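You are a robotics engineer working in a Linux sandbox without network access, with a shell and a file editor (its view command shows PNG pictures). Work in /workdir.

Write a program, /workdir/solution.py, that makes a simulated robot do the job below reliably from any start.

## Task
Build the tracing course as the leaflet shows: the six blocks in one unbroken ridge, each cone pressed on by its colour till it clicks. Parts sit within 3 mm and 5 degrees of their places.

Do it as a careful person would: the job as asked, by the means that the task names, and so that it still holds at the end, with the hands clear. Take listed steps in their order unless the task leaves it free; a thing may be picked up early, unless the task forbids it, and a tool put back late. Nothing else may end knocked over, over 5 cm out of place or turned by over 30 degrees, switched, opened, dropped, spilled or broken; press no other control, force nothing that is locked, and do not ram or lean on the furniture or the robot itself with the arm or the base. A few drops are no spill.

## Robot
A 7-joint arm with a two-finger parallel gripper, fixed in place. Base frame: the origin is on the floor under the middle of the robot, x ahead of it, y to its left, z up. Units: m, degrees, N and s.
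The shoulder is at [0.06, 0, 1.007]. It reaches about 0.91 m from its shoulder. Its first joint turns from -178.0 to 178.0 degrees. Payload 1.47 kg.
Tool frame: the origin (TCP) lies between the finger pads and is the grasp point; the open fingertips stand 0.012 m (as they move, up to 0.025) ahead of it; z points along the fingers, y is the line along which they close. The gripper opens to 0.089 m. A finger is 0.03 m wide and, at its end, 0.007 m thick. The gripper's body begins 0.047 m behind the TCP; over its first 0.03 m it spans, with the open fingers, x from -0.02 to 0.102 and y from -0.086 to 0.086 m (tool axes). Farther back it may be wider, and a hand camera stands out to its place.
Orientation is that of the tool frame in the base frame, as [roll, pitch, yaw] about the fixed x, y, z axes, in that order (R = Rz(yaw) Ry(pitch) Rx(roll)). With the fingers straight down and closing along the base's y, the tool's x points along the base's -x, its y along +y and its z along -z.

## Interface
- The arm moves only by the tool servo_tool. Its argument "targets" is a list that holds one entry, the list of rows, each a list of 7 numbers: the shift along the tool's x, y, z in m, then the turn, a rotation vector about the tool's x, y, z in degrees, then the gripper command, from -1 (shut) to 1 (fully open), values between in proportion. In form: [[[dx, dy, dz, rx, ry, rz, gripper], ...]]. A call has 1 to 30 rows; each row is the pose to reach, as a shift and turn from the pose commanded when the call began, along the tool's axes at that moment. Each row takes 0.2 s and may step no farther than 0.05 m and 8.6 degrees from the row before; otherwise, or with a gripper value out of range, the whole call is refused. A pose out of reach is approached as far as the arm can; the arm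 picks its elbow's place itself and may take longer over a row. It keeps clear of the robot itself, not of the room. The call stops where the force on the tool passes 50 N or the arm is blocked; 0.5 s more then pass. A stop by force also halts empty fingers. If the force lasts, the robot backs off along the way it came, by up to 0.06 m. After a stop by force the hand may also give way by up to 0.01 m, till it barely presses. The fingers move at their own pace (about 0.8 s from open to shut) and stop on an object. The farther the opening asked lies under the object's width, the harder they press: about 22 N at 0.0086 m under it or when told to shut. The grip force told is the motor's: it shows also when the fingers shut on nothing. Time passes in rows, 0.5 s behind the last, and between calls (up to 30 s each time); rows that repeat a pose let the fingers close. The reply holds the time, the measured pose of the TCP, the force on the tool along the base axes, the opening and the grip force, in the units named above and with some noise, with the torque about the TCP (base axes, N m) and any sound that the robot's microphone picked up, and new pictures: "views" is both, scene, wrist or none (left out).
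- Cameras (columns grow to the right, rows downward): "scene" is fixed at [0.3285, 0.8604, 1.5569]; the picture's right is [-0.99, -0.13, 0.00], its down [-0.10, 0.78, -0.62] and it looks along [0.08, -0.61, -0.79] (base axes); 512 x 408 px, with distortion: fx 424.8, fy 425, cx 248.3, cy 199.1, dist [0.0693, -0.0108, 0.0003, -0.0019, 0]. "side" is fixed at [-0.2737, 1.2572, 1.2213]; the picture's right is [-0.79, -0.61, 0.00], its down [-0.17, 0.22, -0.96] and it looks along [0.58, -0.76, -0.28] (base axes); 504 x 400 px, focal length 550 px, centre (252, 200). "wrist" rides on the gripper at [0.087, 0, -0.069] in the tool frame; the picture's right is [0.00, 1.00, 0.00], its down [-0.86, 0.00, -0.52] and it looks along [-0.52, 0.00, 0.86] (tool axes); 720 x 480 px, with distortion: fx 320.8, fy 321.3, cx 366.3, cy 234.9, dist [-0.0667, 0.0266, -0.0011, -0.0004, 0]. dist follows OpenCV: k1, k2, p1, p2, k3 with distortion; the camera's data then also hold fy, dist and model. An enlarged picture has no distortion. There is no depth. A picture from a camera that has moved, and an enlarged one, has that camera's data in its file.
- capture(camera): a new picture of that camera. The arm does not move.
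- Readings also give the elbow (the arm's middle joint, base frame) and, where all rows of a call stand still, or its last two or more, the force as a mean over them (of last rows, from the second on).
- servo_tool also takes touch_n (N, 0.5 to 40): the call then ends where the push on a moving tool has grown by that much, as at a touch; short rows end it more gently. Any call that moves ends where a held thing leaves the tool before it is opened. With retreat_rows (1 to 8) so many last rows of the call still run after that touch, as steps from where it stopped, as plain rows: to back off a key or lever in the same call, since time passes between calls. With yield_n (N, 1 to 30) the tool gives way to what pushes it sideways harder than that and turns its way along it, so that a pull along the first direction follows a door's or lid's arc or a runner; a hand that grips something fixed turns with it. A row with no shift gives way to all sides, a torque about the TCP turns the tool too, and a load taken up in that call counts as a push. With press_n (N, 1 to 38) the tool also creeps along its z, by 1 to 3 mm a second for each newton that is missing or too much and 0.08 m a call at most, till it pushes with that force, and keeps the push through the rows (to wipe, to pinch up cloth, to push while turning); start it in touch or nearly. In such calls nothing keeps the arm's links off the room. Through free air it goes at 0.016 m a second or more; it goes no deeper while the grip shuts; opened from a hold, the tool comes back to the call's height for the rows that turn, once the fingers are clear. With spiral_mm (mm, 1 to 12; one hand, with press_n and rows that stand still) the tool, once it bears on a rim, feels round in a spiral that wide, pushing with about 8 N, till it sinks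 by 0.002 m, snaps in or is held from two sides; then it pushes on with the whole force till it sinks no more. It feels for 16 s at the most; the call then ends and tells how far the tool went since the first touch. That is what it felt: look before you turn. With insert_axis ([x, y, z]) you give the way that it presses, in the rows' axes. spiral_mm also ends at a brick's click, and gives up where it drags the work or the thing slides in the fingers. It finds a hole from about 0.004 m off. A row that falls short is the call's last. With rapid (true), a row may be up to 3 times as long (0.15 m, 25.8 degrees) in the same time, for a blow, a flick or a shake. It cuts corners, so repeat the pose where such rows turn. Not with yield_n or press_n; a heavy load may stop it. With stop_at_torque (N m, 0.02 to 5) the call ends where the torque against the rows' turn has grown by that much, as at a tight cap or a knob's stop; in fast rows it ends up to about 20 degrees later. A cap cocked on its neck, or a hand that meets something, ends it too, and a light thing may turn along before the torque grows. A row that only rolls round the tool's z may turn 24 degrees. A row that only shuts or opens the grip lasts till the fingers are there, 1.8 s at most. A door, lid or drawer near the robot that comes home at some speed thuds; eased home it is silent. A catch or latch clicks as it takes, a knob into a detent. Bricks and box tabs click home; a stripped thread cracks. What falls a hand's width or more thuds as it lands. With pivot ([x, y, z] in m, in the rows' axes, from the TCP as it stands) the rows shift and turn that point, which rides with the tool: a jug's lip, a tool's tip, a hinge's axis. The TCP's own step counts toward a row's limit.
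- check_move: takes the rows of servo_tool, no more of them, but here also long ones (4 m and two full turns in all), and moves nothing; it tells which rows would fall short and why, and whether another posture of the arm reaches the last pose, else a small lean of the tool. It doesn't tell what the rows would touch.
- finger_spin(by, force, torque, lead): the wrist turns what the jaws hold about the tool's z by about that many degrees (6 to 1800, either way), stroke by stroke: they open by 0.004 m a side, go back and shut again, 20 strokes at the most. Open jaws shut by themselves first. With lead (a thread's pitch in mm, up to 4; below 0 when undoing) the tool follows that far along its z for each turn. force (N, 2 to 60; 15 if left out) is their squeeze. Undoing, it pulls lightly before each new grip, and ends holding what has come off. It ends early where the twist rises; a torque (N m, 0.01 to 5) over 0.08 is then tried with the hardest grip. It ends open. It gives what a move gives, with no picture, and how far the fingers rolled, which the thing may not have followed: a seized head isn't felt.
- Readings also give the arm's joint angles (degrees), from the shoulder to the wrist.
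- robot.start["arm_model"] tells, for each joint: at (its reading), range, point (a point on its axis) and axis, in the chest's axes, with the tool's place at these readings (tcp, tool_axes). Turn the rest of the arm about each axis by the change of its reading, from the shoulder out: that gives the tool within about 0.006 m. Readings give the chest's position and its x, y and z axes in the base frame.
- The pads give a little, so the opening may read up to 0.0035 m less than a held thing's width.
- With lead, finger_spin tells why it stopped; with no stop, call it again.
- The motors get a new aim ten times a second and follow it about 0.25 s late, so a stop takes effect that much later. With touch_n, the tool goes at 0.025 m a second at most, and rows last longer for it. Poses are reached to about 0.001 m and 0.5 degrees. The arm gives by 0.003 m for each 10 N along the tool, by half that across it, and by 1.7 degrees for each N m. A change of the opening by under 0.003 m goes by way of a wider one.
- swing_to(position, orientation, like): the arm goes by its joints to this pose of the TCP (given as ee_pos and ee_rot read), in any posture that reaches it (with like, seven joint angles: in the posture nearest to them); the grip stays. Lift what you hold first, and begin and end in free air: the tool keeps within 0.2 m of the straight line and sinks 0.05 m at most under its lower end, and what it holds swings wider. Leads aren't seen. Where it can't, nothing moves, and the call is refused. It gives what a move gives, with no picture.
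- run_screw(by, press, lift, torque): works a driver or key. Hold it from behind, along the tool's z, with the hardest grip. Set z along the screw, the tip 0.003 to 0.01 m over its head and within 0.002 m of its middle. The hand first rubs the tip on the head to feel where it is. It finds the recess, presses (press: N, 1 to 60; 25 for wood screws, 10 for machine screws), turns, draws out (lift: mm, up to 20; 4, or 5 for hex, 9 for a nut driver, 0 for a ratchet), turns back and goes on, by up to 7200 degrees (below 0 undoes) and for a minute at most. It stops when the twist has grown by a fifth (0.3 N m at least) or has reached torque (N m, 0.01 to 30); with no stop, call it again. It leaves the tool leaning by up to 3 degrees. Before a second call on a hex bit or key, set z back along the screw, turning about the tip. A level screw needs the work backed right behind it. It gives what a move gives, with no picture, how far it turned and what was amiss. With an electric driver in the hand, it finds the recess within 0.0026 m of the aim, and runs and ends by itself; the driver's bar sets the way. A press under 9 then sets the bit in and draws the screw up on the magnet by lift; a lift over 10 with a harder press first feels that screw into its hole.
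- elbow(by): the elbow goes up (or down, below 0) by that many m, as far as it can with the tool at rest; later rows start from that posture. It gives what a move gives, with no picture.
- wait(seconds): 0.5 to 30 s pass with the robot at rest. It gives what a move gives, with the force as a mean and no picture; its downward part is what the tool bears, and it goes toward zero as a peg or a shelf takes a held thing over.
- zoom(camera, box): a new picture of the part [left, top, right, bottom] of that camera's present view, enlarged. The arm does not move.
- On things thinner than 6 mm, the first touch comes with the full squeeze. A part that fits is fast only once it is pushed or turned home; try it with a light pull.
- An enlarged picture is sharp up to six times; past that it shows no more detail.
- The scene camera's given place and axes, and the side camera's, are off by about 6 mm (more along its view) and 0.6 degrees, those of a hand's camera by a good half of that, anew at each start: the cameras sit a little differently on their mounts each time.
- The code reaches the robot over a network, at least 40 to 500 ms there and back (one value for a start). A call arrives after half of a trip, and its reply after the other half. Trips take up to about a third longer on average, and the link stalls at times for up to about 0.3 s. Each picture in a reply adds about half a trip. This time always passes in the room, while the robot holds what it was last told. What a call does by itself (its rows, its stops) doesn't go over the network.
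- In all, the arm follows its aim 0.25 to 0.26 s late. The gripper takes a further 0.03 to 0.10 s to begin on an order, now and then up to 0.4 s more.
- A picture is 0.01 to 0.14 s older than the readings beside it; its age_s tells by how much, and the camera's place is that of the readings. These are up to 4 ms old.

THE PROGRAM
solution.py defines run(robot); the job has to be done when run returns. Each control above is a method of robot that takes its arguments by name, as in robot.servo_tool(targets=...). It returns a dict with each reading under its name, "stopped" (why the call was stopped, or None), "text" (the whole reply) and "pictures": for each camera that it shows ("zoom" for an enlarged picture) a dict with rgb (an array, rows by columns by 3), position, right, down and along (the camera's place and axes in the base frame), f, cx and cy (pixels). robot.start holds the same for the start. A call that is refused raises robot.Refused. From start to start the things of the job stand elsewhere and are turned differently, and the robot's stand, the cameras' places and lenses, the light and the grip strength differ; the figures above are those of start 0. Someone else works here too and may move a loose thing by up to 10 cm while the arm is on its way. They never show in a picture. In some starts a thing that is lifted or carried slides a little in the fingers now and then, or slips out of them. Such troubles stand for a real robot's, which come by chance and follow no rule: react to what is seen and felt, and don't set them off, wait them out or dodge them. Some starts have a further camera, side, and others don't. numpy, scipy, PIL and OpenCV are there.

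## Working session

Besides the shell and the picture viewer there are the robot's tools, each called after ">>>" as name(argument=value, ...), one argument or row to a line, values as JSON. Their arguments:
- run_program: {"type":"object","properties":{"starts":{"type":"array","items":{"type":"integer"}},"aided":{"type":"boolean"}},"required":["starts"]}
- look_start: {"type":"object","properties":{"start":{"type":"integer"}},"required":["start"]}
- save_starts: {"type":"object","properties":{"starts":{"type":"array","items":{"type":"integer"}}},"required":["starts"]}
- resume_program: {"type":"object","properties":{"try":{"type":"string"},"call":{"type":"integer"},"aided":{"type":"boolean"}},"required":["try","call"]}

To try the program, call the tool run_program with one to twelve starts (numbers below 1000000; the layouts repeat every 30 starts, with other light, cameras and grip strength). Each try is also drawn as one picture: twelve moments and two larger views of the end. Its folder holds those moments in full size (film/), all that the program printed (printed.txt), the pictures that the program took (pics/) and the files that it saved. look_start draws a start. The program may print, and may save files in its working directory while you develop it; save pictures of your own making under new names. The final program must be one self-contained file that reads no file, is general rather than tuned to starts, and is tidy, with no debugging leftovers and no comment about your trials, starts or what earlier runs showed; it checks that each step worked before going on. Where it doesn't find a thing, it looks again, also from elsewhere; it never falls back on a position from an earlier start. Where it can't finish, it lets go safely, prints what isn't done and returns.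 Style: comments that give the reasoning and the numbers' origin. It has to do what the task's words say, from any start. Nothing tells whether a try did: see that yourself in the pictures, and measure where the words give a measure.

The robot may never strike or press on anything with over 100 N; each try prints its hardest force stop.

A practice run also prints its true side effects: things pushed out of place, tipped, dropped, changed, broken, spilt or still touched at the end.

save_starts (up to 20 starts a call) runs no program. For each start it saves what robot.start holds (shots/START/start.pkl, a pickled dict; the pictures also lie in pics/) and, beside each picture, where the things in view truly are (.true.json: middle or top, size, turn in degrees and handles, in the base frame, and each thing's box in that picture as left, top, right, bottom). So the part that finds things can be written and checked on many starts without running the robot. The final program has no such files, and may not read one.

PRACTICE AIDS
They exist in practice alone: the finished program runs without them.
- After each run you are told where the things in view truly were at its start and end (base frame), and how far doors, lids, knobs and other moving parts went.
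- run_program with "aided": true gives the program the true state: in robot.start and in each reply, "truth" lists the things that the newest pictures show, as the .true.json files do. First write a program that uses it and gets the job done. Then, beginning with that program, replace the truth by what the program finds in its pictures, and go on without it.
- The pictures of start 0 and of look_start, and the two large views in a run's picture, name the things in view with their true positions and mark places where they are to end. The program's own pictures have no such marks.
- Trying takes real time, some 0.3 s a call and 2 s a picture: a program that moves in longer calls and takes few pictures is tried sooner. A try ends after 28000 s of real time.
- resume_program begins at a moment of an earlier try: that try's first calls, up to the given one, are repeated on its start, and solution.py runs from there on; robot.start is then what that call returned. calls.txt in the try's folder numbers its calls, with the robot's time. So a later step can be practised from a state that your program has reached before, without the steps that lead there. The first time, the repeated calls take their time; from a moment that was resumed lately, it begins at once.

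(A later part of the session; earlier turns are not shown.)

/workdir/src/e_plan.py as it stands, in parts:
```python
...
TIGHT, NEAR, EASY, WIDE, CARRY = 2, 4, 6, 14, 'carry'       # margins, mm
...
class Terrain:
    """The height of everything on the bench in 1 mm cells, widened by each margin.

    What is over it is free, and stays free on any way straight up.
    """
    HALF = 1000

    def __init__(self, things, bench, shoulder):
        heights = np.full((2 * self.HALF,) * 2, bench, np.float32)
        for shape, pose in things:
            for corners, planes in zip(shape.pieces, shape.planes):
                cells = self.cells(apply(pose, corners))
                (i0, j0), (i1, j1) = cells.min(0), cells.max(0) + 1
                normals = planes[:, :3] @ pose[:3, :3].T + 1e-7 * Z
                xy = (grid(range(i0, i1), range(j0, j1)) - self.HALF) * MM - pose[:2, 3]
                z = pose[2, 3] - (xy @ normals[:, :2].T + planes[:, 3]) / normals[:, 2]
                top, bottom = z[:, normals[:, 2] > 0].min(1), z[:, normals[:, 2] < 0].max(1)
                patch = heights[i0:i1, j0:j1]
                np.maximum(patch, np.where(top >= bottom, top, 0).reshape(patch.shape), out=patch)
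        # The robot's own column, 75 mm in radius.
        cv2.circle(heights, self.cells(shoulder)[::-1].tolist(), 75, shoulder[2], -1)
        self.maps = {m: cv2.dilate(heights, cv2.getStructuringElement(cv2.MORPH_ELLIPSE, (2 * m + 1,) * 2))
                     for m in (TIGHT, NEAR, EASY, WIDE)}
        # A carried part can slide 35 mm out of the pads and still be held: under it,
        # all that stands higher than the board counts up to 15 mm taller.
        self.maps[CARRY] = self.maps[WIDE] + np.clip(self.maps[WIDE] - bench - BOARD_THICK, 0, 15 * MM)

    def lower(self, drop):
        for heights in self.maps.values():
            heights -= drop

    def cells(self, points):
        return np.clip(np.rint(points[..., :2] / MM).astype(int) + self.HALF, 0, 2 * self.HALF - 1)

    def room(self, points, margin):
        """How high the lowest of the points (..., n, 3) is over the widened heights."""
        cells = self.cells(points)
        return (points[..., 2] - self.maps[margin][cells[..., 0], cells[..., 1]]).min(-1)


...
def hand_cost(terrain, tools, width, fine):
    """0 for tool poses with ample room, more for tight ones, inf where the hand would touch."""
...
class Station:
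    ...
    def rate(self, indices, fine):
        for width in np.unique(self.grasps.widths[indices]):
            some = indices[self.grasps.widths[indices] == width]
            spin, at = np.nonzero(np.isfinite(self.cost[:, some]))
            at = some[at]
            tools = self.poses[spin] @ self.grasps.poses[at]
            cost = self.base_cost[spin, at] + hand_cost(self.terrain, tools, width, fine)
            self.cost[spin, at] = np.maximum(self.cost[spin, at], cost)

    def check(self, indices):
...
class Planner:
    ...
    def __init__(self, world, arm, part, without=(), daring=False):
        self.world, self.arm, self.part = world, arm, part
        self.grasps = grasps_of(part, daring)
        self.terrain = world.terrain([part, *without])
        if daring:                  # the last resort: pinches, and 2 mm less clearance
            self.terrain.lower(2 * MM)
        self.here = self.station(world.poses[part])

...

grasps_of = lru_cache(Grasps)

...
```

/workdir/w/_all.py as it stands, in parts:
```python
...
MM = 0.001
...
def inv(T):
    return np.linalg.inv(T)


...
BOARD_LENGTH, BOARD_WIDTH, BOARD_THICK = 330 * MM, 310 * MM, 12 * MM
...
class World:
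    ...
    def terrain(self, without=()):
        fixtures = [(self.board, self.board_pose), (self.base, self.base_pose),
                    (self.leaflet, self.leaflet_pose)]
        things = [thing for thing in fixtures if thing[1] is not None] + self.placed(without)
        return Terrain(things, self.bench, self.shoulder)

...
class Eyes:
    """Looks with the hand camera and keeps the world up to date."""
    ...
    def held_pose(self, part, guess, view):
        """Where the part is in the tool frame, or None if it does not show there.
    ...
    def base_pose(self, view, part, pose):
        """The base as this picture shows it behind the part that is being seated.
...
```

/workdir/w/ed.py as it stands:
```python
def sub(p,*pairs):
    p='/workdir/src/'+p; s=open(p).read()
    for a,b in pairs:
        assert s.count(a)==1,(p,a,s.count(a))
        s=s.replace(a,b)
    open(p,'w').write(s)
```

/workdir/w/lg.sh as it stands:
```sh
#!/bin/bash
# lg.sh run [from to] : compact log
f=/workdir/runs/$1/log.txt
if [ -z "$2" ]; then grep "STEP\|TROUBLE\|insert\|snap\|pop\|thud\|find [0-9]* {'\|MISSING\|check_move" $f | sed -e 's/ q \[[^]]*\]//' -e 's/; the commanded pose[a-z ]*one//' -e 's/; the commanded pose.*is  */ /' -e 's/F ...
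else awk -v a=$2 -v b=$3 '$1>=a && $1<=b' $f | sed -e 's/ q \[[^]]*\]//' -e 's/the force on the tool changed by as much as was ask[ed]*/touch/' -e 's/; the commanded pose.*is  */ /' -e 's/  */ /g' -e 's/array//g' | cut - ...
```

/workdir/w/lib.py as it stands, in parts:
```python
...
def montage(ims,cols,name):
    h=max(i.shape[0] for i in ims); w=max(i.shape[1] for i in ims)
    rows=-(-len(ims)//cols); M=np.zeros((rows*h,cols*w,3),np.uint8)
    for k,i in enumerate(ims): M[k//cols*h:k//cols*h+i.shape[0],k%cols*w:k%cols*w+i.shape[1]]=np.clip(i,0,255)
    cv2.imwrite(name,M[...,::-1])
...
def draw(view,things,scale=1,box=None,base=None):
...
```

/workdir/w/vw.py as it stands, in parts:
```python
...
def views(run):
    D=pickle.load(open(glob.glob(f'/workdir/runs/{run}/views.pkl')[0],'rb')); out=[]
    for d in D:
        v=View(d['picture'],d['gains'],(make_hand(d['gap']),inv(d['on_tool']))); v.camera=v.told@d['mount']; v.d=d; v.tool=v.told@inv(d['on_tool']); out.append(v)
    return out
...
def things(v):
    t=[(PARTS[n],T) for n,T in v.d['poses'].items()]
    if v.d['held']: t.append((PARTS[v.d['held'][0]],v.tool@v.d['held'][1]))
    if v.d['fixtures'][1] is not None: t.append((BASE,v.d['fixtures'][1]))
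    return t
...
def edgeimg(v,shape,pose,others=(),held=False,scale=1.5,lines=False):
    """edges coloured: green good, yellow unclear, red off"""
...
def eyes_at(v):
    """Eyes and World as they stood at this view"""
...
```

```bash
cd /workdir/w && export OMP_NUM_THREADS=1 OPENBLAS_NUM_THREADS=1; python3 - <<'E'
from ed import sub
sub('e_plan.py',("""    HALF = 1000

    def __init__(self, things, bench, shoulder):
        heights = np.full((2 * self.HALF,) * 2, bench, np.float32)
""","""    HALF, UNIT = 1000, 0.1 * MM

    def __init__(self, things, bench, shoulder):
        self.ground = bench
        heights = np.zeros((2 * self.HALF,) * 2, np.int16)
"""),
("""                patch = heights[i0:i1, j0:j1]
                np.maximum(patch, np.where(top >= bottom, top, 0).reshape(patch.shape), out=patch)
""","""                top = np.where(top >= bottom, top - bench, 0).reshape(i1 - i0, j1 - j0)
                heights[i0:i1, j0:j1] = np.maximum(heights[i0:i1, j0:j1], np.rint(top / self.UNIT))
"""),
("75, shoulder[2], -1)","75, (shoulder[2] - bench) / self.UNIT, -1)"),
("""        self.maps[CARRY] = self.maps[WIDE] + np.clip(self.maps[WIDE] - bench - BOARD_THICK, 0, 15 * MM)

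    def lower(self, drop):
        for heights in self.maps.values():
            heights -= drop
""","""        board, extra = round(BOARD_THICK / self.UNIT), round(15 * MM / self.UNIT)
        self.maps[CARRY] = self.maps[WIDE] + np.clip(self.maps[WIDE] - board, 0, extra)
"""),
("""        return (points[..., 2] - self.maps[margin][cells[..., 0], cells[..., 1]]).min(-1)
""","""        heights = self.maps[margin][cells[..., 0], cells[..., 1]] * self.UNIT
        return (points[..., 2] - heights).min(-1) - self.ground
"""),
("            self.terrain.lower(2 * MM)\n","            self.terrain.ground -= 2 * MM\n"),
("""            spin, at = np.nonzero(np.isfinite(self.cost[:, some]))
            at = some[at]
            tools = self.poses[spin] @ self.grasps.poses[at]
            cost = self.base_cost[spin, at] + hand_cost(self.terrain, tools, width, fine)
            self.cost[spin, at] = np.maximum(self.cost[spin, at], cost)
""","""            pairs = np.argwhere(np.isfinite(self.cost[:, some]))
            for batch in np.array_split(pairs, len(pairs) // (40 if fine else 1000) + 1):   # to spare memory
                spin, at = batch[:, 0], some[batch[:, 1]]
                tools = self.poses[spin] @ self.grasps.poses[at]
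                cost = self.base_cost[spin, at] + hand_cost(self.terrain, tools, width, fine)
                self.cost[spin, at] = np.maximum(self.cost[spin, at], cost)
"""),
("grasps_of = lru_cache(Grasps)","grasps_of = lru_cache(2)(Grasps)"))
sub('h_job.py',("        terrain.lower(2 * MM)\n","        terrain.ground -= 2 * MM\n"))
E
python3 t29.py 27 25 > o1 2>&1 &
./lg.sh 021_start47 | grep -B3 -A3 TROUB; ./lg.sh 021_start46; wait; cut -c1-100 o1
```

```text
 126.2 STEP step block seat 0 -2 22
 155.9 insert True rel [ 0.6 -0.4 1.7] [-0. -0.1 -0.1]
 158.8 STEP hollow block park 50 -40 34
 181.3 TROUBLE the arm finds no way there
 182.7 TROUBLE the arm finds no way there
 253.3 find 5 {'holl': (0.68, 0.38), 'peak': (1.62, 1.59), 'wave': (1.41, 1.25), 'gree': (0.73, 1.29), 'red ': (0.8, 1.29)} cpu 8
 253.3 STEP hollow block park -40 50 34
 305.6 STEP hollow block seat 0 -1 22
 25.6 find 5 {'ramp': (0.91, 0.87), 'arch': (1.54, 0.72), 'step': (0.82, 0.81), 'holl': (0.07, 0.52), 'peak': (1.42, 0.58), 'wave': (1.42, 0.3), 'gree': (0.76, 1.52), 'red ': (0.85, 1.46)} cpu 18
 66.8 find 8 {'holl': (0.27, 0.86)} cpu 4
 66.8 STEP ramp block park -30 60 22
 83.1 TROUBLE the arm finds no way there
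 105.1 find 5 {'ramp': (0.96, 0.96), 'arch': (1.57, 0.65), 'step': (0.97, 0.68), 'holl': (0.09, 0.58), 'peak': (1.48, 0.74), 'wave': (1.55, 0.43), 'gree': (0.71, 1.36), 'red ': (0.83, 1.45)} cpu 18
 146.3 find 8 {'holl': (0.26, 0.92)} cpu 5
 146.3 STEP ramp block park -20 70 22
 182.5 TROUBLE stopped in row 20: the held thing left the tool
 205.5 find 5 {'ramp': (1.28, 0.88), 'arch': (1.51, 0.56), 'step': (0.79, 0.88), 'holl': (0.18, 0.5), 'peak': (1.4, 0.5), 'wave': (1.5, 0.22), 'gree': (0.75, 1.42), 'red ': (0.85, 1.38)} cpu 19
 249.6 find 8 {'holl': (0.21, 0.86)} cpu 4
 249.6 STEP ramp block park -20 70 22
 288.0 STEP ramp block seat 0 0 22
 317.0 insert True rel [ 1. -0.9 1. ] [-0.2 -0.2 -0.1]
 319.8 STEP arch block seat 0 0 22
 347.2 insert True rel [ 0.9 -1.4 1.4] [ 0.1 -0.7 0. ]
 349.9 STEP step block park 0 0 22
 382.5 STEP step block park 50 -40 22
 420.0 STEP step block seat 0 0 22
 451.3 insert True rel [ 0.3 -0.9 -0.2] [ 0.2 -0.1 0.1]
 454.3 STEP hollow block park 0 0 34
 486.2 STEP hollow block park -30 60 34
 524.7 STEP hollow block seat 0 0 22
 559.4 insert True rel [ 0.2 -0.4 0.6] [-0.5 0.1 -0.1]
 562.1 STEP peak block seat 0 0 22
 599.1 insert True rel [ 0.6 -0.6 0.1] [-0.1 -0.5 0.1]
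 601.7 STEP wave block seat 0 0 22
 631.9 insert True rel [ 1.8 -0.3 1.8] [ 0.3 0.9 -0.4]
 634.6 STEP green cone seat 20 20 19
 677.6 insert False rel [-6.2 0.9 1. ] [ 0.1 0.8 -0. ]
 690.4 insert False rel [-3.8 -2.3 0.7] [ 0.1 -0. -0.1]
 705.0 insert False rel [-5.1 2.6 1.3] [0.2 0.6 0.1]
 706.6 TROUBLE the green cone does not go home
 740.3 find 5 {'gree': (0.74, 1.58), 'red ': (0.85, 1.45)} cpu 1
 740.3 STEP green cone seat 20 20 19
 783.3 insert False rel [-4.2 0.6 0. ] [-0.2 0.1 0.1]
 797.1 insert False rel [-4.2 -1.4 -0. ] [ 0.2 0.1 -0.1]
 806.7 #407 servo 3 {'press_n': 4, 'spiral_mm': 3} [468.3 507.1 800.5] stopped in row 3: it sank and bears again, or is held from two sides; snap
 806.7 insert True rel [ 2.3 1.3 -0.3] [ 0.6 -0.4 -0.1]
 809.4 STEP red cone seat 0 0 19
 842.2 #427 servo 3 {'press_n': 4, 'spiral_mm': 3} [459.8 257.1 799.6] stopped in row 3: it sank and bears again, or is held from two sides; snap
 842.2 insert True rel [ 1.2 1.7 -1.7] [ 0.2 0. -0.1]
   ramp block cur 10 peak 76 MB cpu 2.2 rss 235
   ramp block cur 10 peak 66 MB cpu 0.5 rss 235
   arch block cur 18 peak 74 MB cpu 0.7 rss 235
   step block cur 19 peak 76 MB cpu 0.7 rss 235
   hollow block cur 20 peak 76 MB cpu 0.8 rss 235
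   peak block cur 21 peak 77 MB cpu 0.7 rss 235
   wave block cur 19 peak 75 MB cpu 0.6 rss 235
   green cone cur 11 peak 68 MB cpu 0.9 rss 235
   red cone cur 5 peak 62 MB cpu 1.0 rss 235
27 OK [5] ramp~(-30,60,X) [5] swings 0 loaded 0 lifts 6 rows 1146 calls 140 vec 8.3 t 25
   ramp block cur 14 peak 71 MB cpu 0.6 rss 259
   arch block cur 23 peak 79 MB cpu 0.7 rss 259
   step block cur 24 peak 80 MB cpu 0.7 rss 259
   hollow block cur 25 peak 81 MB cpu 1.0 rss 259
   peak block cur 25 peak 81 MB cpu 0.7 rss 259
   wave block cur 23 peak 91 MB cpu 2.5 rss 259
   wave block cur 23 peak 91 MB cpu 2.5 rss 259
   wave block cur 23 peak 79 MB cpu 0.5 rss 259
   green cone cur 18 peak 127 MB cpu 6.7 rss 259
   green cone cur 12 peak 78 MB cpu 3.0 rss 259
   green cone cur 12 peak 68 MB cpu 0.7 rss 259
   red cone cur 10 peak 66 MB cpu 1.0 rss 259
25 OK [5] wave~(0,0,X) wave~(60,-30,X) green~(60,30,X) green~(0,0) green(70,-20) [5] swings 0 loaded
```

```bash
cd /workdir/w && export OMP_NUM_THREADS=1; ./lg.sh 021_start46 640 706 | grep -v "view\|judge base" | cut -c1-150; python3 - <<'E'
from vw import *
V=views('021_start46'); ids=[]
for i,v in enumerate(V):
    if 634<v.d['t']<815 and v.d['gap']>.005: t=v.d['truth']['start cone']; print(i,v.d['t'],t['centre'],t['tilt'],v.d['truth']['course base']['centre']); ids.append(i)
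montage([draw(V[i],things(V[i]),3,(300,190,440,340)) for i in ids[1:4]],3,'m.png')
E
```

```text
 643.2 #324 servo 23 [599. 535.2 868.2] F [-0.3 0. -0.1] gap 0.0283 L 279 159 miss [-0.4 0.3 -1. ] 0.2 
 643.2 judge green cone 1 0.71
 643.2 confirm green cone moved [-0.4 -0. -0.4] [-0.5 0.1 5.9] err [ 0.7 0.2 -0.3] tilt 1/0
 646.6 #326 servo 13 {'touch_n': 4} [599.7 535.1 814.4] F [-0.4 0. -0.2] gap 0.0283 L 55 6 miss [ 0.8 -0.2 1. ] 0.3 
 648.8 #327 servo 8 {'touch_n': 4} [598.5 534.8 785.6] F [0.6 0. 1. ] gap 0.0283 L 29 0 miss [-0.5 -0.5 0.2] 0.6 
 650.3 #328 servo 5 {'touch_n': 4} [598.6 535.9 775.2] F [ 0.2 -0.4 0.1] gap 0.0283 L 10 1 miss [-0.4 0.6 -0.2] 0.4 
 651.7 #329 servo 2 [598.5 535.9 775.3] F [ 0.2 -0.2 0.1] gap 0.0186 L 0 0 miss [-0.1 0. 0.1] 0.0 
 653.4 #330 servo 3 [598.4 536. 808.6] F [-0.5 0. 0. ] gap 0.0186 L 33 0 miss [0.1 0.1 0. ] 0.1 
 656.1 #332 servo 10 [468.3 508.1 855.1] F [ 0.8 0.5 -0.2] gap 0.0186 L 141 15 miss [ 0.5 -0.2 -0.1] 0.4 
 656.1 judge green cone 55 0.72
 656.1 held (([-0.4, 2.2, -1.3]), ([-0.1, 0.1, -0.1]), 'err [ 2.3 -0.3 0.5] tilt 0/1')
 656.1 base [0. 0. 0.] [0. 0. 0.]
 659.0 #334 servo 9 {'touch_n': 4} [467.2 511.9 824.1] F [-0.1 0.6 0.4] gap 0.0186 L 31 0 miss [ 0.2 0.6 -0.4] 0.5 
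 660.4 #335 servo 4 {'touch_n': 4} [467.4 510.7 814.5] F [-1.2 0.1 -0.6] gap 0.0186 L 10 0 miss [ 0.5 -0.6 -0. ] 0.3 
 660.4 judge green cone 55 0.75
 660.4 held (([ 0.1, 0.2, -0.1]), ([-0.2, -0. , -0.1]), 'err [ 2.6 -0.7 1. ] tilt 0/1')
 660.4 base [ 0. -0. 0.] [ 0. -0. -0.]
 663.3 #337 servo 21 {'touch_n': 3} [467.4 515.7 809.1] F [-0.1 -0.6 0. ] gap 0.0186 stopped in row 10: touch 
 673.9 #338 servo 3 {'press_n': 4, 'spiral_mm': 3} [468.2 520.5 799.3] F [-0. 0.3 3.6] gap 0.0186 stopped in row 3: it sank and bears again, or is hel
 676.0 #339 servo 8 {'press_n': 12} [469.1 521.9 799.2] F [-2.5 -3.1 10.3] gap 0.0186 L 0 0 miss [ 0.9 1.4 -0.1] 0.3 
 677.6 #340 servo 5 {'press_n': 1} [468.5 520.9 799.4] F [0.6 0.5 3.7] gap 0.0186 L 0 0 miss [-0.6 -1. 0.2] 0.2 
 677.6 insert False rel [-6.2 0.9 1. ] [ 0.1 0.8 -0. ]
 679.2 #341 servo 5 {'touch_n': 8} [467.5 517.8 814. ] F [-0.7 -0.6 0. ] gap 0.0186 L 15 1 miss [-0.1 -0.5 -0.4] 0.1 
 679.2 judge green cone 55 0.75
 679.2 held (([-0., 0., 0.]), ([-0. , -0.1, -0. ]), 'err [ 2.6 -0.6 0.5] tilt 0/1')
 679.2 base [-0. -0. -0.] [ 0. 0. -0.]
 681.4 #343 servo 18 {'touch_n': 3} [468.2 517.5 809.2] F [-0.1 0.1 1. ] gap 0.0186 stopped in row 6: touch 
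 686.6 #344 servo 3 {'press_n': 4, 'spiral_mm': 3} [465.4 520.6 799.1] F [ 0. -0.4 3.1] gap 0.0186 stopped in row 3: it sank and bears again, or is he
 688.8 #345 servo 8 {'press_n': 12} [466.3 522.1 799.1] F [-2.2 -3.5 10.7] gap 0.0186 L 0 0 miss [0.9 1.5 0. ] 0.3 
 690.4 #346 servo 5 {'press_n': 1} [465.5 520.8 799.1] F [0.4 0.7 3.4] gap 0.0186 L 0 0 miss [-0.8 -1.3 0. ] 0.2 
 690.4 insert False rel [-3.8 -2.3 0.7] [ 0.1 -0. -0.1]
 692.0 #347 servo 5 {'touch_n': 8} [467.6 519.5 813.9] F [ 0.9 -0.2 -0.1] gap 0.0186 L 15 0 miss [-0.2 -0.4 -0.5] 0.2 
 692.0 judge green cone 55 0.72
 692.0 held (([-0., -0., -0.]), ([-0.1, -0.2, -0.1]), 'err [ 1.7 -0.9 0.4] tilt 0/1')
 692.0 base [ 1.1 0.1 -0.1] [-0. -0. 0.]
 694.4 #349 servo 20 {'touch_n': 3} [468.1 516.4 809.5] F [ 0.9 -0.3 0.7] gap 0.0186 stopped in row 7: touch 
 701.3 #350 servo 3 {'press_n': 4, 'spiral_mm': 3} [470. 519.7 799.7] F [-0.2 0.6 3.3] gap 0.0186 stopped in row 3: it sank and bears again, or is hel
 703.4 #351 servo 8 {'press_n': 12} [471.3 521.5 799.7] F [-2.3 -2.6 10.4] gap 0.0186 L 0 0 miss [1.3 1.8 0. ] 0.2 
 705.0 #352 servo 5 {'press_n': 1} [470.4 520.4 799.6] F [0.5 0.9 3.5] gap 0.0186 L 0 0 miss [-0.9 -1.1 -0.1] 0.1 
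 705.0 insert False rel [-5.1 2.6 1.3] [0.2 0.6 0.1]
58 634.6 [0.598, 0.534, 0.762] 0 [0.464, 0.383, 0.763]
59 643.2 [0.598, 0.534, 0.762] 0 [0.464, 0.383, 0.763]
60 656.1 [0.468, 0.506, 0.842] 1 [0.464, 0.383, 0.763]
61 660.4 [0.467, 0.509, 0.801] 1 [0.464, 0.383, 0.763]
62 679.2 [0.467, 0.516, 0.801] 1 [0.464, 0.383, 0.763]
63 692.0 [0.468, 0.518, 0.801] 1 [0.464, 0.383, 0.763]
64 710.6 [0.597, 0.534, 0.794] 2 [0.464, 0.383, 0.763]
70 755.1 [0.597, 0.536, 0.762] 0 [0.464, 0.383, 0.763]
71 767.6 [0.471, 0.506, 0.841] 1 [0.464, 0.383, 0.763]
72 772.2 [0.466, 0.509, 0.802] 1 [0.464, 0.383, 0.763]
73 785.1 [0.468, 0.517, 0.801] 1 [0.464, 0.383, 0.763]
74 798.9 [0.469, 0.517, 0.803] 1 [0.464, 0.383, 0.763]
75 809.4 [0.468, 0.506, 0.786] 0 [0.464, 0.383, 0.763]
```

View /workdir/w/m.png

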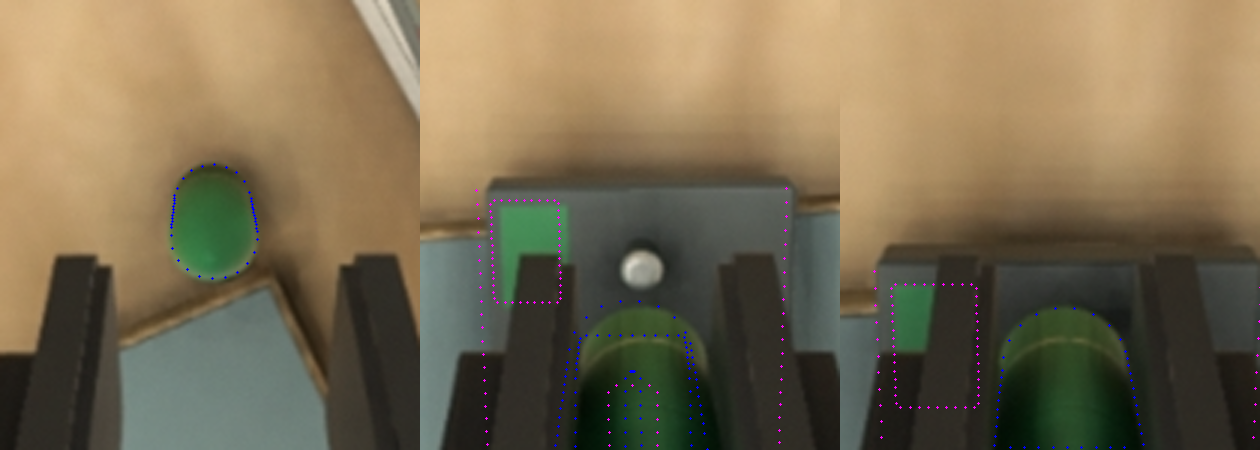

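```bash
cd /workdir/w && export OMP_NUM_THREADS=1; cat > t31.py <<'E'
from vw import *
G=Eyes.base_pose.__globals__; J=G['judge']; cap={}
def spy(part,poses,views,others,held=False):
    s=J(part,poses,views,others,held); cap['p']=poses.copy(); cap['s']=s.copy(); cap['o']=others; cap['c']=part; return s
G['judge']=spy
V=views(sys.argv[1]); ims=[]
for i in map(int,sys.argv[2:]):
    v=V[i]; e,w,P=eyes_at(v); c=P[v.d['held'][0]]; b0=w.base_pose.copy(); h=e.held_pose(c,v.d['held'][1],v); e.base_pose(v,c,v.tool@h)
    print(i,cap['s'],[(inv(b0)@p)[:3,3]*1e3 for p in cap['p']],J(cap['c'],b0[None],[v],cap['o']),b0[:3,3],v.d['truth']['course base']['centre'])
    ims+=[edgeimg(v,cap['c'],T,cap['o'],scale=2)[440:920,540:940] for T in (b0,*cap['p'])]
montage(ims,3,'m.png')
E
python3 t31.py 021_start46 60 61
```

```text
60 [0.7116 0.7348] [array([ 0.9597,  1.9733, -0.0066]), array([1.3271, 1.9047, 1.8196])] [-1.1672] [0.4628 0.384  0.7641] [0.464, 0.383, 0.763]
61 [0.2651 0.2513] [array([-7.0039,  0.1248, -0.0092]), array([-7.7499,  0.1977,  0.037 ])] [0.5537] [0.4647 0.3829 0.7641] [0.464, 0.383, 0.763]
```

View /workdir/w/m.png

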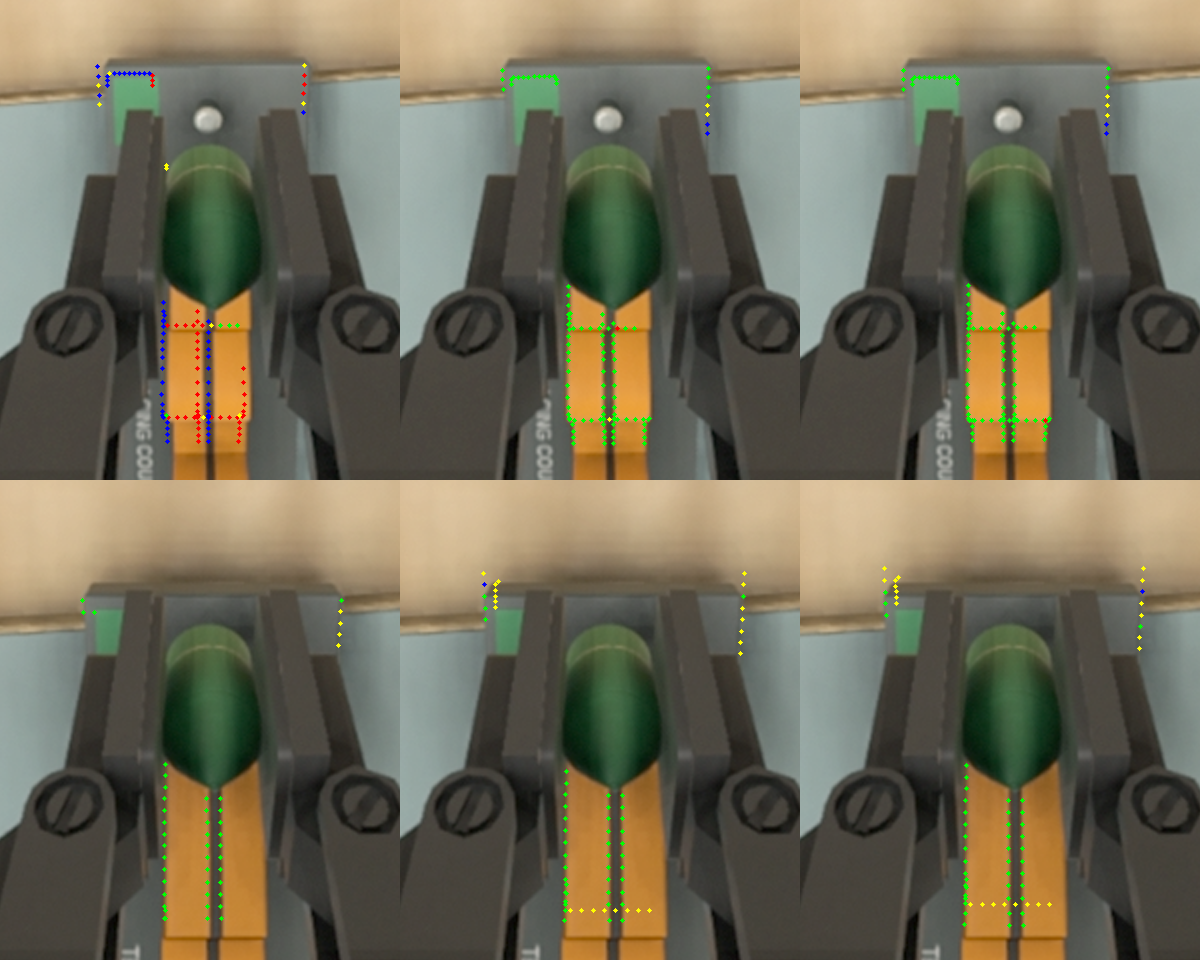

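```bash
cd /workdir && wc -l src/*.py && cat src/g_look.py
```

```text
   94 src/a_head.py
  315 src/b_shapes.py
  165 src/c1_views.py
  138 src/c2_fit.py
  172 src/c3_find.py
  180 src/d_arm.py
  386 src/e_plan.py
   87 src/f_world.py
  200 src/g_look.py
  218 src/h_job.py
 1955 total


# ---------------------------------------------------------------- looking

SURE, PLAUSIBLE = 0.3, 0.05     # scores of judge(); wrong shapes and places score under 0
FAINT = -0.3                    # the base's rim can vanish in shade; a wrong place scores -0.8
RING_TURNS = 0, 20, -20         # by which the ring of stands is turned, survey by survey


class Eyes:
    """Looks with the hand camera and keeps the world up to date."""

    def __init__(self, robot, arm, world):
        self.robot, self.arm, self.world = robot, arm, world
        self.gains, self.mount = np.ones(3), np.eye(4)
        self.on_tool = inv(arm.pose) @ View(robot.start['pictures']['wrist'], 1).told
        self.surveys = 0
        self.oddities = []          # spots of stray colour that a survey has looked into

    def capture(self, camera='wrist'):
        return self.robot.capture(camera=camera)['pictures'][camera]

    def view(self, picture):
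        view = View(picture, self.gains, (make_hand(self.arm.gap), inv(self.on_tool)))
        view.camera = view.told @ self.mount
        return view

    def look(self):
        return self.view(self.capture())

    def pictures_of(self, target, stands):
        """Pictures of the target from those of the stands that the arm can take.

        A stand is the camera's side (0 is beyond the target, as seen from the robot),
        its height over the target, and the slants of its view to try.
        """
        out = unit((target - self.arm.shoulder) * [1, 1, 0])
        pictures, terrain = [], self.world.terrain()
        for side, height, slants in stands[::1 if self.arm.joints[6] < 0 else -1]:
            for slant in slants:
                right = rot(side * Z) @ np.cross(out, Z)
                along = rot(-slant * right) @ -Z
                camera = frame(np.c_[right, np.cross(along, right), along], target + along * height / along[2])
                tool = raised(camera @ inv(self.on_tool), self.world.floor())
                if not (self.arm.solve(tool[None])[1][0]
                        and hand_cost(terrain, tool, BLOCK_LENGTH, True) == 0):
                    continue
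                with suppress(Trouble):
                    travel(self.arm, self.world, tool)
                    pictures.append(self.capture())
                    break
        return pictures

    def find_kit(self):
        """Roughly where the board is: by the fixed camera, or else by a sweep of the hand's."""
        world = self.world
        if world.board_pose is not None:
            return world.board_pose[:3, 3]
        middle = np.r_[world.shoulder[:2], world.bench + BOARD_THICK]
        pictures = [self.capture('scene')]
        if self.surveys:
            for side in range(-120, 121, 40):
                pictures += self.pictures_of(middle + rot(side * Z) @ X * 0.5, [(0, 0.5, (0, -15))])
        views = [View(picture, white_balance(picture['rgb'])) for picture in pictures]
        return search_board(Plan(views, middle, 0.9, 10 * MM))[0][:3, 3]

    def survey(self):
        """Find everything anew, from a ring of stands that is turned a little each time."""
        self.arm.rise(raised(self.arm.pose, self.world.floor()))
        self.arm.set_gap(0)         # shut fingers hide least
        middle = self.find_kit()
        turn = RING_TURNS[self.surveys % len(RING_TURNS)]
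        self.surveys += 1
        stands = [(side + turn, 0.38, (28, 20, 12, 36)) for side in (-135, -45, 45, 135)]
        stands.insert(2, (turn, 0.52, (0, -10)))
        pictures = self.pictures_of(middle, stands)
        if len(pictures) < 3:
            self.world.board_pose = None
            raise Trouble('the kit cannot be seen from enough sides')
        self.gains = white_balance(np.concatenate([picture['rgb'] for picture in pictures]))
        views = [self.view(picture) for picture in pictures]
        self.locate_fixtures(views, middle)
        self.locate_parts(views)

    def locate_fixtures(self, views, middle):
        world = self.world
        board, score = search_board(Plan(views, middle, 0.3, 5 * MM))
        if score < 0.4:
            world.board_pose = None
            raise Trouble('the board is not found')
        middle, (x, y, _) = board[:3, 3], board[:3, 3] - world.shoulder
        base, _ = search_base(Plan(views, middle + 8 * MM * Z, 0.45, 4 * MM))
        leaflet, _ = search_leaflet(Plan(views, middle - BOARD_THICK * Z, 0.6, 6 * MM),
                                    np.degrees(np.arctan2(y, x)))
        # Board and leaflet stand level; the base may lie aslant over the board's edge.
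        level, aslant = stiffness(0.05, [0.05, 0.05, 10]), stiffness(0.02, [3, 3, 10])
        course, reaches = world.course(), (10, 8, 6, 4, 3, 2, 2, 2)
        if world.base_pose is not None:     # blocks on it mislead the search: try more guesses
            guesses = [world.base_pose, *shifted(base, np.outer([0, -12 * MM], Z))]
            guesses = fit(course, guesses, views, aslant, (), reaches)
            base = guesses[judge(course, guesses, views, ()).argmax()]
        things = [(world.board, board, level), (course, base, aslant), (world.leaflet, leaflet, level)]
        mount, (board, base, leaflet) = calibrate(things, views, self.mount, reaches)
        if judge(course, base[None], views, ())[0] < FAINT:
            raise Trouble('the base is not found')
        self.mount, world.bench = mount, board[2, 3] - BOARD_THICK
        world.board_pose, world.leaflet_pose = board, leaflet
        world.move_base(base)

    def locate_parts(self, views):
        """First the parts in their seats, then the plain ones, then the rest from nearer."""
        world = self.world
        world.poses = dict(world.placed(world.loose()))
        for part in list(world.seated):
            pose, score = self.refit(part, world.poses[part], views, stiffness(MM, 0.7))
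            world.note(part, pose)
            if score < PLAUSIBLE or part not in world.seated:
                world.seated.discard(part)
                del world.poses[part]
        for part, (pose, score, lead) in find_parts(world, views, FLAT).items():
            if score > SURE and lead > 0.1 and lies_flat(part, pose):
                world.note(part, pose)
            else:
                stands = [(side, 0.2, (30, 15, 45)) for side in (-110, 0, 110)]
                views += map(self.view, self.pictures_of(pose[:3, 3], stands))
        for part, (pose, score, _) in find_parts(world, views, ASLANT).items():
            if score > PLAUSIBLE:
                world.note(part, pose)

    def refit(self, part, pose, views, prior):
        others = self.world.placed([part])
        poses = fit(part, pose, views, prior, others, (10, 6, 4, 3, 2, 2))
        return poses[0], judge(part, poses, views, others)[0]

    def confirm(self, part, pose, view):
        """The pose of a part that is due here, made exact.

        One picture tells little of depth, so the height and tilt are kept nearly as known.
        """
        pose, score = self.refit(part, pose, [view], stiffness([5 * MM, 5 * MM, 0.5 * MM], [1, 1, 8]))
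        if score < PLAUSIBLE:
            raise Trouble(f'the {part.name} is not where it was')
        return pose

    def check_clear(self, view, spot, held=()):
        """Make sure that no part has turned up within 70 mm of where the hand will go down."""
        world = self.world
        near = Shape()
        near.piece([circle(70 * MM, z) for z in (0, 40 * MM)])
        stray = (view.vivid & view.cover([(near, frame(p=spot))])
                 & ~view.cover([*world.coloured(), *held, *view.fingers()], 8))
        stray = ndimage.binary_opening(stray, np.ones((9, 9)))      # 5 mm across at the least
        if stray.any() and not any(norm(spot - other) < 20 * MM for other in self.oddities):
            self.oddities.append(spot)
            raise Trouble('something has been moved')

    def held_pose(self, part, guess, view):
        """Where the part is in the tool frame, or None if it does not show there.

        The pads fix it across; along them it may have slid or turned. One picture
        tells little of depth, so a slide counts only if it fits clearly better, and
        the more so the longer it is.
        """
        tool = view.told @ inv(self.on_tool)
        firm = stiffness([0.7 * MM, MM, 0.7 * MM], 0.3, tool[:3, :3])
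        loose = stiffness([2 * MM, MM, 2 * MM], [0.5, 5, 0.5], tool[:3, :3])
        slides = grid(np.array([-5, 0, 5]) * MM, [0], np.arange(0, 31, 6) * MM,
                      [0], np.radians([-15, 0, 15]), [0])

        def distance(shape, pose):
            return norm(view.local(apply(pose, shape.centre[None]))[0])

        nearer = [other for other in self.world.placed([part])
                  if distance(*other) < distance(part, tool @ guess) + 10 * MM]
        slid = tool @ nudged(np.eye(4), slides) @ guess
        for reaches in (12, 8, 5), (3, 2, 2):
            slid = fit(part, slid, [view], loose, nearer, reaches, held=True)
        unmoved = fit(part, tool @ guess, [view], firm, nearer, (8, 5, 3, 2, 2), held=True)
        poses = np.concatenate([unmoved, slid])
        scores = judge(part, poses, [view], nearer, held=True)
        scores[1:] -= np.maximum(0.12, apart(part, slid, unmoved[0]) / (80 * MM))
        return inv(tool) @ poses[scores.argmax()] if scores.max() > SURE else None

    def base_pose(self, view, part, pose):
        """The base as this picture shows it behind the part that is being seated.

        It may have been nudged; it counts as rocked only if that fits clearly better.
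        """
        world = self.world
        course, others = world.course([part]), [*world.placed([part, *world.seated]), (part, pose)]
        priors = [stiffness([5 * MM, 5 * MM, height], [0.1, tilt, 3], world.base_pose[:3, :3])
                  for height, tilt in ((0.2 * MM, 0.05), (5 * MM, 3))]
        poses = np.concatenate([fit(course, world.base_pose, [view], prior, others, (12, 8, 5, 3, 2, 2))
                                for prior in priors])
        scores = judge(course, poses, [view], others) - [0, 0.15]
        if scores.max() < FAINT:
            raise Trouble('the base is not where it was')
        if apart(course, poses[scores.argmax()], world.base_pose) > 2 * MM:
            world.move_base(poses[scores.argmax()])
        return poses[scores.argmax()]
```

```bash
cd /workdir && cat src/h_job.py
```

```text
# ---------------------------------------------------------------- the job

APPROACH = 16 * MM      # a part pauses this high over the plate, to be measured against it
MOST_STEPS, MOST_ROUNDS = 40, 16


class Builder:
    """Takes the parts to their seats, and checks each thing that it does."""

    def __init__(self, robot):
        self.arm = Arm(robot, self.hear)
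        self.world = World(self.arm.shoulder)
        self.eyes = Eyes(robot, self.arm, self.world)
        self.step = None            # the step under way
        self.held = None            # its part's pose in the tool frame, while in the fingers
        self.steps = self.vain_surveys = 0

    def hear(self, sound):
        """A cone snaps as it goes home and pops as it comes off: the one nearer the hand."""
        world = self.world
        if sound in ('snap', 'pop') and world.base_pose is not None:
            cone = min(world.parts[-2:], key=lambda part: norm((world.seat_of(part) - self.arm.pose)[:3, 3]))
            if sound == 'snap':
                world.clicked.add(cone)
            else:
                world.clicked.discard(cone)

    def carried(self):
        """The held part and its pose."""
        return self.step.part, self.arm.pose @ self.held

    def check_grip(self):
        """The pads give, so the opening may read up to 3.5 mm under the part's width."""
        if not -4 * MM < self.arm.gap - self.step.width < 2 * MM:
            raise Trouble(f'the {self.step.part.name} is not held right')

    def descend(self, tool):
        """Go straight down to this tool pose, and stop at any touch on the way.

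        A long move ends up to 3 mm off and a short one 1 mm, so the legs grow shorter.
        """
        arm = self.arm
        way = way_up(tool)
        for left in 38 * MM, 10 * MM, 0:
            height = arm.pose[2, 3] - tool[2, 3]
            if height > left + 3 * MM or not left:
                over = shifted(tool, way * height)
                arm.run([*line(arm.pose, over, 5 * MM), *line(over, shifted(tool, way * left), 5 * MM)],
                        touch_n=4)
                if arm.stopped and arm.pose[2, 3] > tool[2, 3] + 2.5 * MM:
                    raise Trouble('something is in the way')

    def pick(self):
        arm, step, world = self.arm, self.step, self.world
        arm.set_gap(step.width + OPENING)
        travel(arm, world, step.start @ step.grasp)
        view = self.eyes.look()
        step.start = world.poses[step.part] = self.eyes.confirm(step.part, step.start, view)
        self.eyes.check_clear(view, step.start[:3, 3])
        try:
            self.descend(step.start @ step.grasp)
            arm.set_gap(0)
            self.check_grip()
        except Trouble:
            arm.failures.append(step.start @ step.grasp)
            raise
        # The pads centre the part across; along them, the arm's own miss stays.
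        miss = (inv(arm.pose) @ step.start @ step.grasp)[:3, 3]
        self.held = shifted(inv(step.grasp), miss * [1, 0, 1])
        del world.poses[step.part]
        world.clicked.discard(step.part)

    def look_at_held(self):
        """Take a picture, and find the part in the fingers."""
        self.check_grip()
        view = self.eyes.look()
        held = self.eyes.held_pose(self.step.part, self.held, view)
        if held is None:
            self.held = shifted(self.held, 20 * MM * Z)     # it may hang from the tips
            raise Trouble(f'the {self.step.part.name} does not show in the fingers')
        self.held = held
        return view

    def carry_over(self, pose):
        """Carry the part to over this pose, and see that there is room for it."""
        travel(self.arm, self.world, pose @ inv(self.held), apply(self.held, self.step.part.corners))
        view = self.look_at_held()
        self.eyes.check_clear(view, pose[:3, 3], [self.carried()])
        return view

    def set_down(self, pose):
        """Lay the held part down at this pose, by feel from 5 mm over it."""
        self.carry_over(pose)
        self.descend(shifted(pose @ inv(self.held), 5 * MM * Z))
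        self.world.poses[self.step.part] = pose
        self.let_down()

    def let_down(self):
        """Lower the held part till it touches, and let go."""
        pose = self.arm.pose
        self.arm.move(shifted(pose, Z * (self.world.bench - pose[2, 3])), MM, touch_n=2)
        self.release()

    def release(self):
        self.held = None
        self.arm.set_gap(self.step.width + OPENING)
        self.arm.rise(raised(self.arm.pose, self.world.floor()))

    def seat(self):
        """Bring the held part to its seat and press it home.

        Part and base are found in one picture, so the camera's own error drops out.
        """
        arm, world, part = self.arm, self.world, self.step.part
        seat = inv(world.base_pose) @ self.step.end         # for a cone, with its spin
        view = self.carry_over(self.step.end)
        place = self.eyes.base_pose(view, *self.carried()) @ seat
        terrain = world.terrain()
        terrain.ground -= 2 * MM
        if hand_cost(terrain, place @ inv(self.held), self.step.width, True) == np.inf:
            raise Trouble(f'the {part.name} has slid too far in the fingers')
        # Neighbours stand 1 mm apart: come down 3 mm farther off, then close up.
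        beside = [part.seat[0, 3] - other.seat[0, 3] for other in world.seated]
        approach = frame(p=[3 * MM * sum(np.sign(x) for x in beside if abs(x) < 40 * MM), 0, APPROACH])
        approach = part.seat @ approach @ inv(part.seat) @ seat
        self.descend(place @ inv(seat) @ approach @ inv(self.held))
        for _ in range(3):
            view = self.look_at_held()
            place = self.eyes.base_pose(view, *self.carried()) @ seat
            if self.insert(place):
                break
            arm.move(place @ inv(seat) @ approach @ inv(self.held), 4 * MM, touch_n=8)
        else:
            arm.failures.append(arm.pose)
            raise Trouble(f'the {part.name} does not go home')
        world.note(part, world.seat_of(part))
        self.release()
        self.inspect(part)

    def insert(self, place):
        """Lower the part onto its tenon or pin. Whether it went home."""
        arm, part = self.arm, self.step.part
        tool, up = place @ inv(self.held), place[:3, 2]
        over = shifted(tool, (TENON_HEIGHT + 3 * MM) * up)
        arm.run([*line(arm.pose, over, 2 * MM), *line(over, shifted(tool, -3 * MM * up), MM)], touch_n=3)

        def height():
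            return (arm.pose[:3, 3] - tool[:3, 3]) @ up

        def is_home(within):
            return part in self.world.clicked if part.is_cone else height() < within

        down = (-up @ arm.pose[:3, :3]).tolist()
        if height() > TENON_HEIGHT + 2.5 * MM:
            return False
        if height() > TENON_HEIGHT - 3 * MM:        # on the rim: feel round for the way in
            arm.stay(3, press_n=4, spiral_mm=3, insert_axis=down)
        if not is_home(2 * MM) and height() < TENON_HEIGHT - 3 * MM:
            arm.stay(8, press_n=12 if part.is_cone else 5, insert_axis=down)
            arm.stay(5, press_n=1, insert_axis=down)
        return is_home(4 * MM)      # heights are known to 2 mm

    def inspect(self, part):
        """See that the part just let go of sits in its seat."""
        view = self.eyes.look()
        place = self.eyes.base_pose(view, part, self.world.seat_of(part)) @ part.seat
        if apart(part, self.eyes.confirm(part, place, view), place) > 2.5 * MM:
            raise Trouble(f'the {part.name} does not sit right')

    def recover(self):
        """After trouble, end with empty fingers over the bench."""
        arm = self.arm
        if self.held is not None and arm.gap > 10 * MM:
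            try:
                self.set_down(self.step.start)      # where it came from there was room
            except Trouble:
                self.let_down()
        if self.step:
            self.release()
        self.step = None

    def build(self):
        """Go on from a fresh survey. True once a survey shows no more to be done."""
        world = self.world
        self.eyes.survey()
        # An unseen part could be anywhere in the way. Only after surveys from every
        # turn of the ring does it count as lost.
        missing = [part for part in world.parts if part not in world.poses]
        self.vain_surveys = self.vain_surveys + 1 if missing else 0
        if 0 < self.vain_surveys <= len(RING_TURNS):
            raise Trouble(f'the {missing[0].name} is not found')
        steps_before = self.steps
        for part in world.loose():
            while part not in missing and part not in world.seated and self.steps < MOST_STEPS:
                self.step = next_step(world, self.arm, part)
                self.steps += 1
                self.pick()
                if self.step.is_seat:
                    self.seat()
                else:
                    self.set_down(self.step.end)
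        return self.steps == steps_before


def run(robot):
    builder = Builder(robot)
    for _ in range(MOST_ROUNDS):
        try:
            if builder.build():
                break
        except Trouble as trouble:
            print(f'Looking again: {trouble}.')
            with suppress(Trouble):
                builder.recover()
    left = [part.name for part in builder.world.loose()]
    print(f'Not in place: {", ".join(left)}.' if left else 'The course is built.')
```

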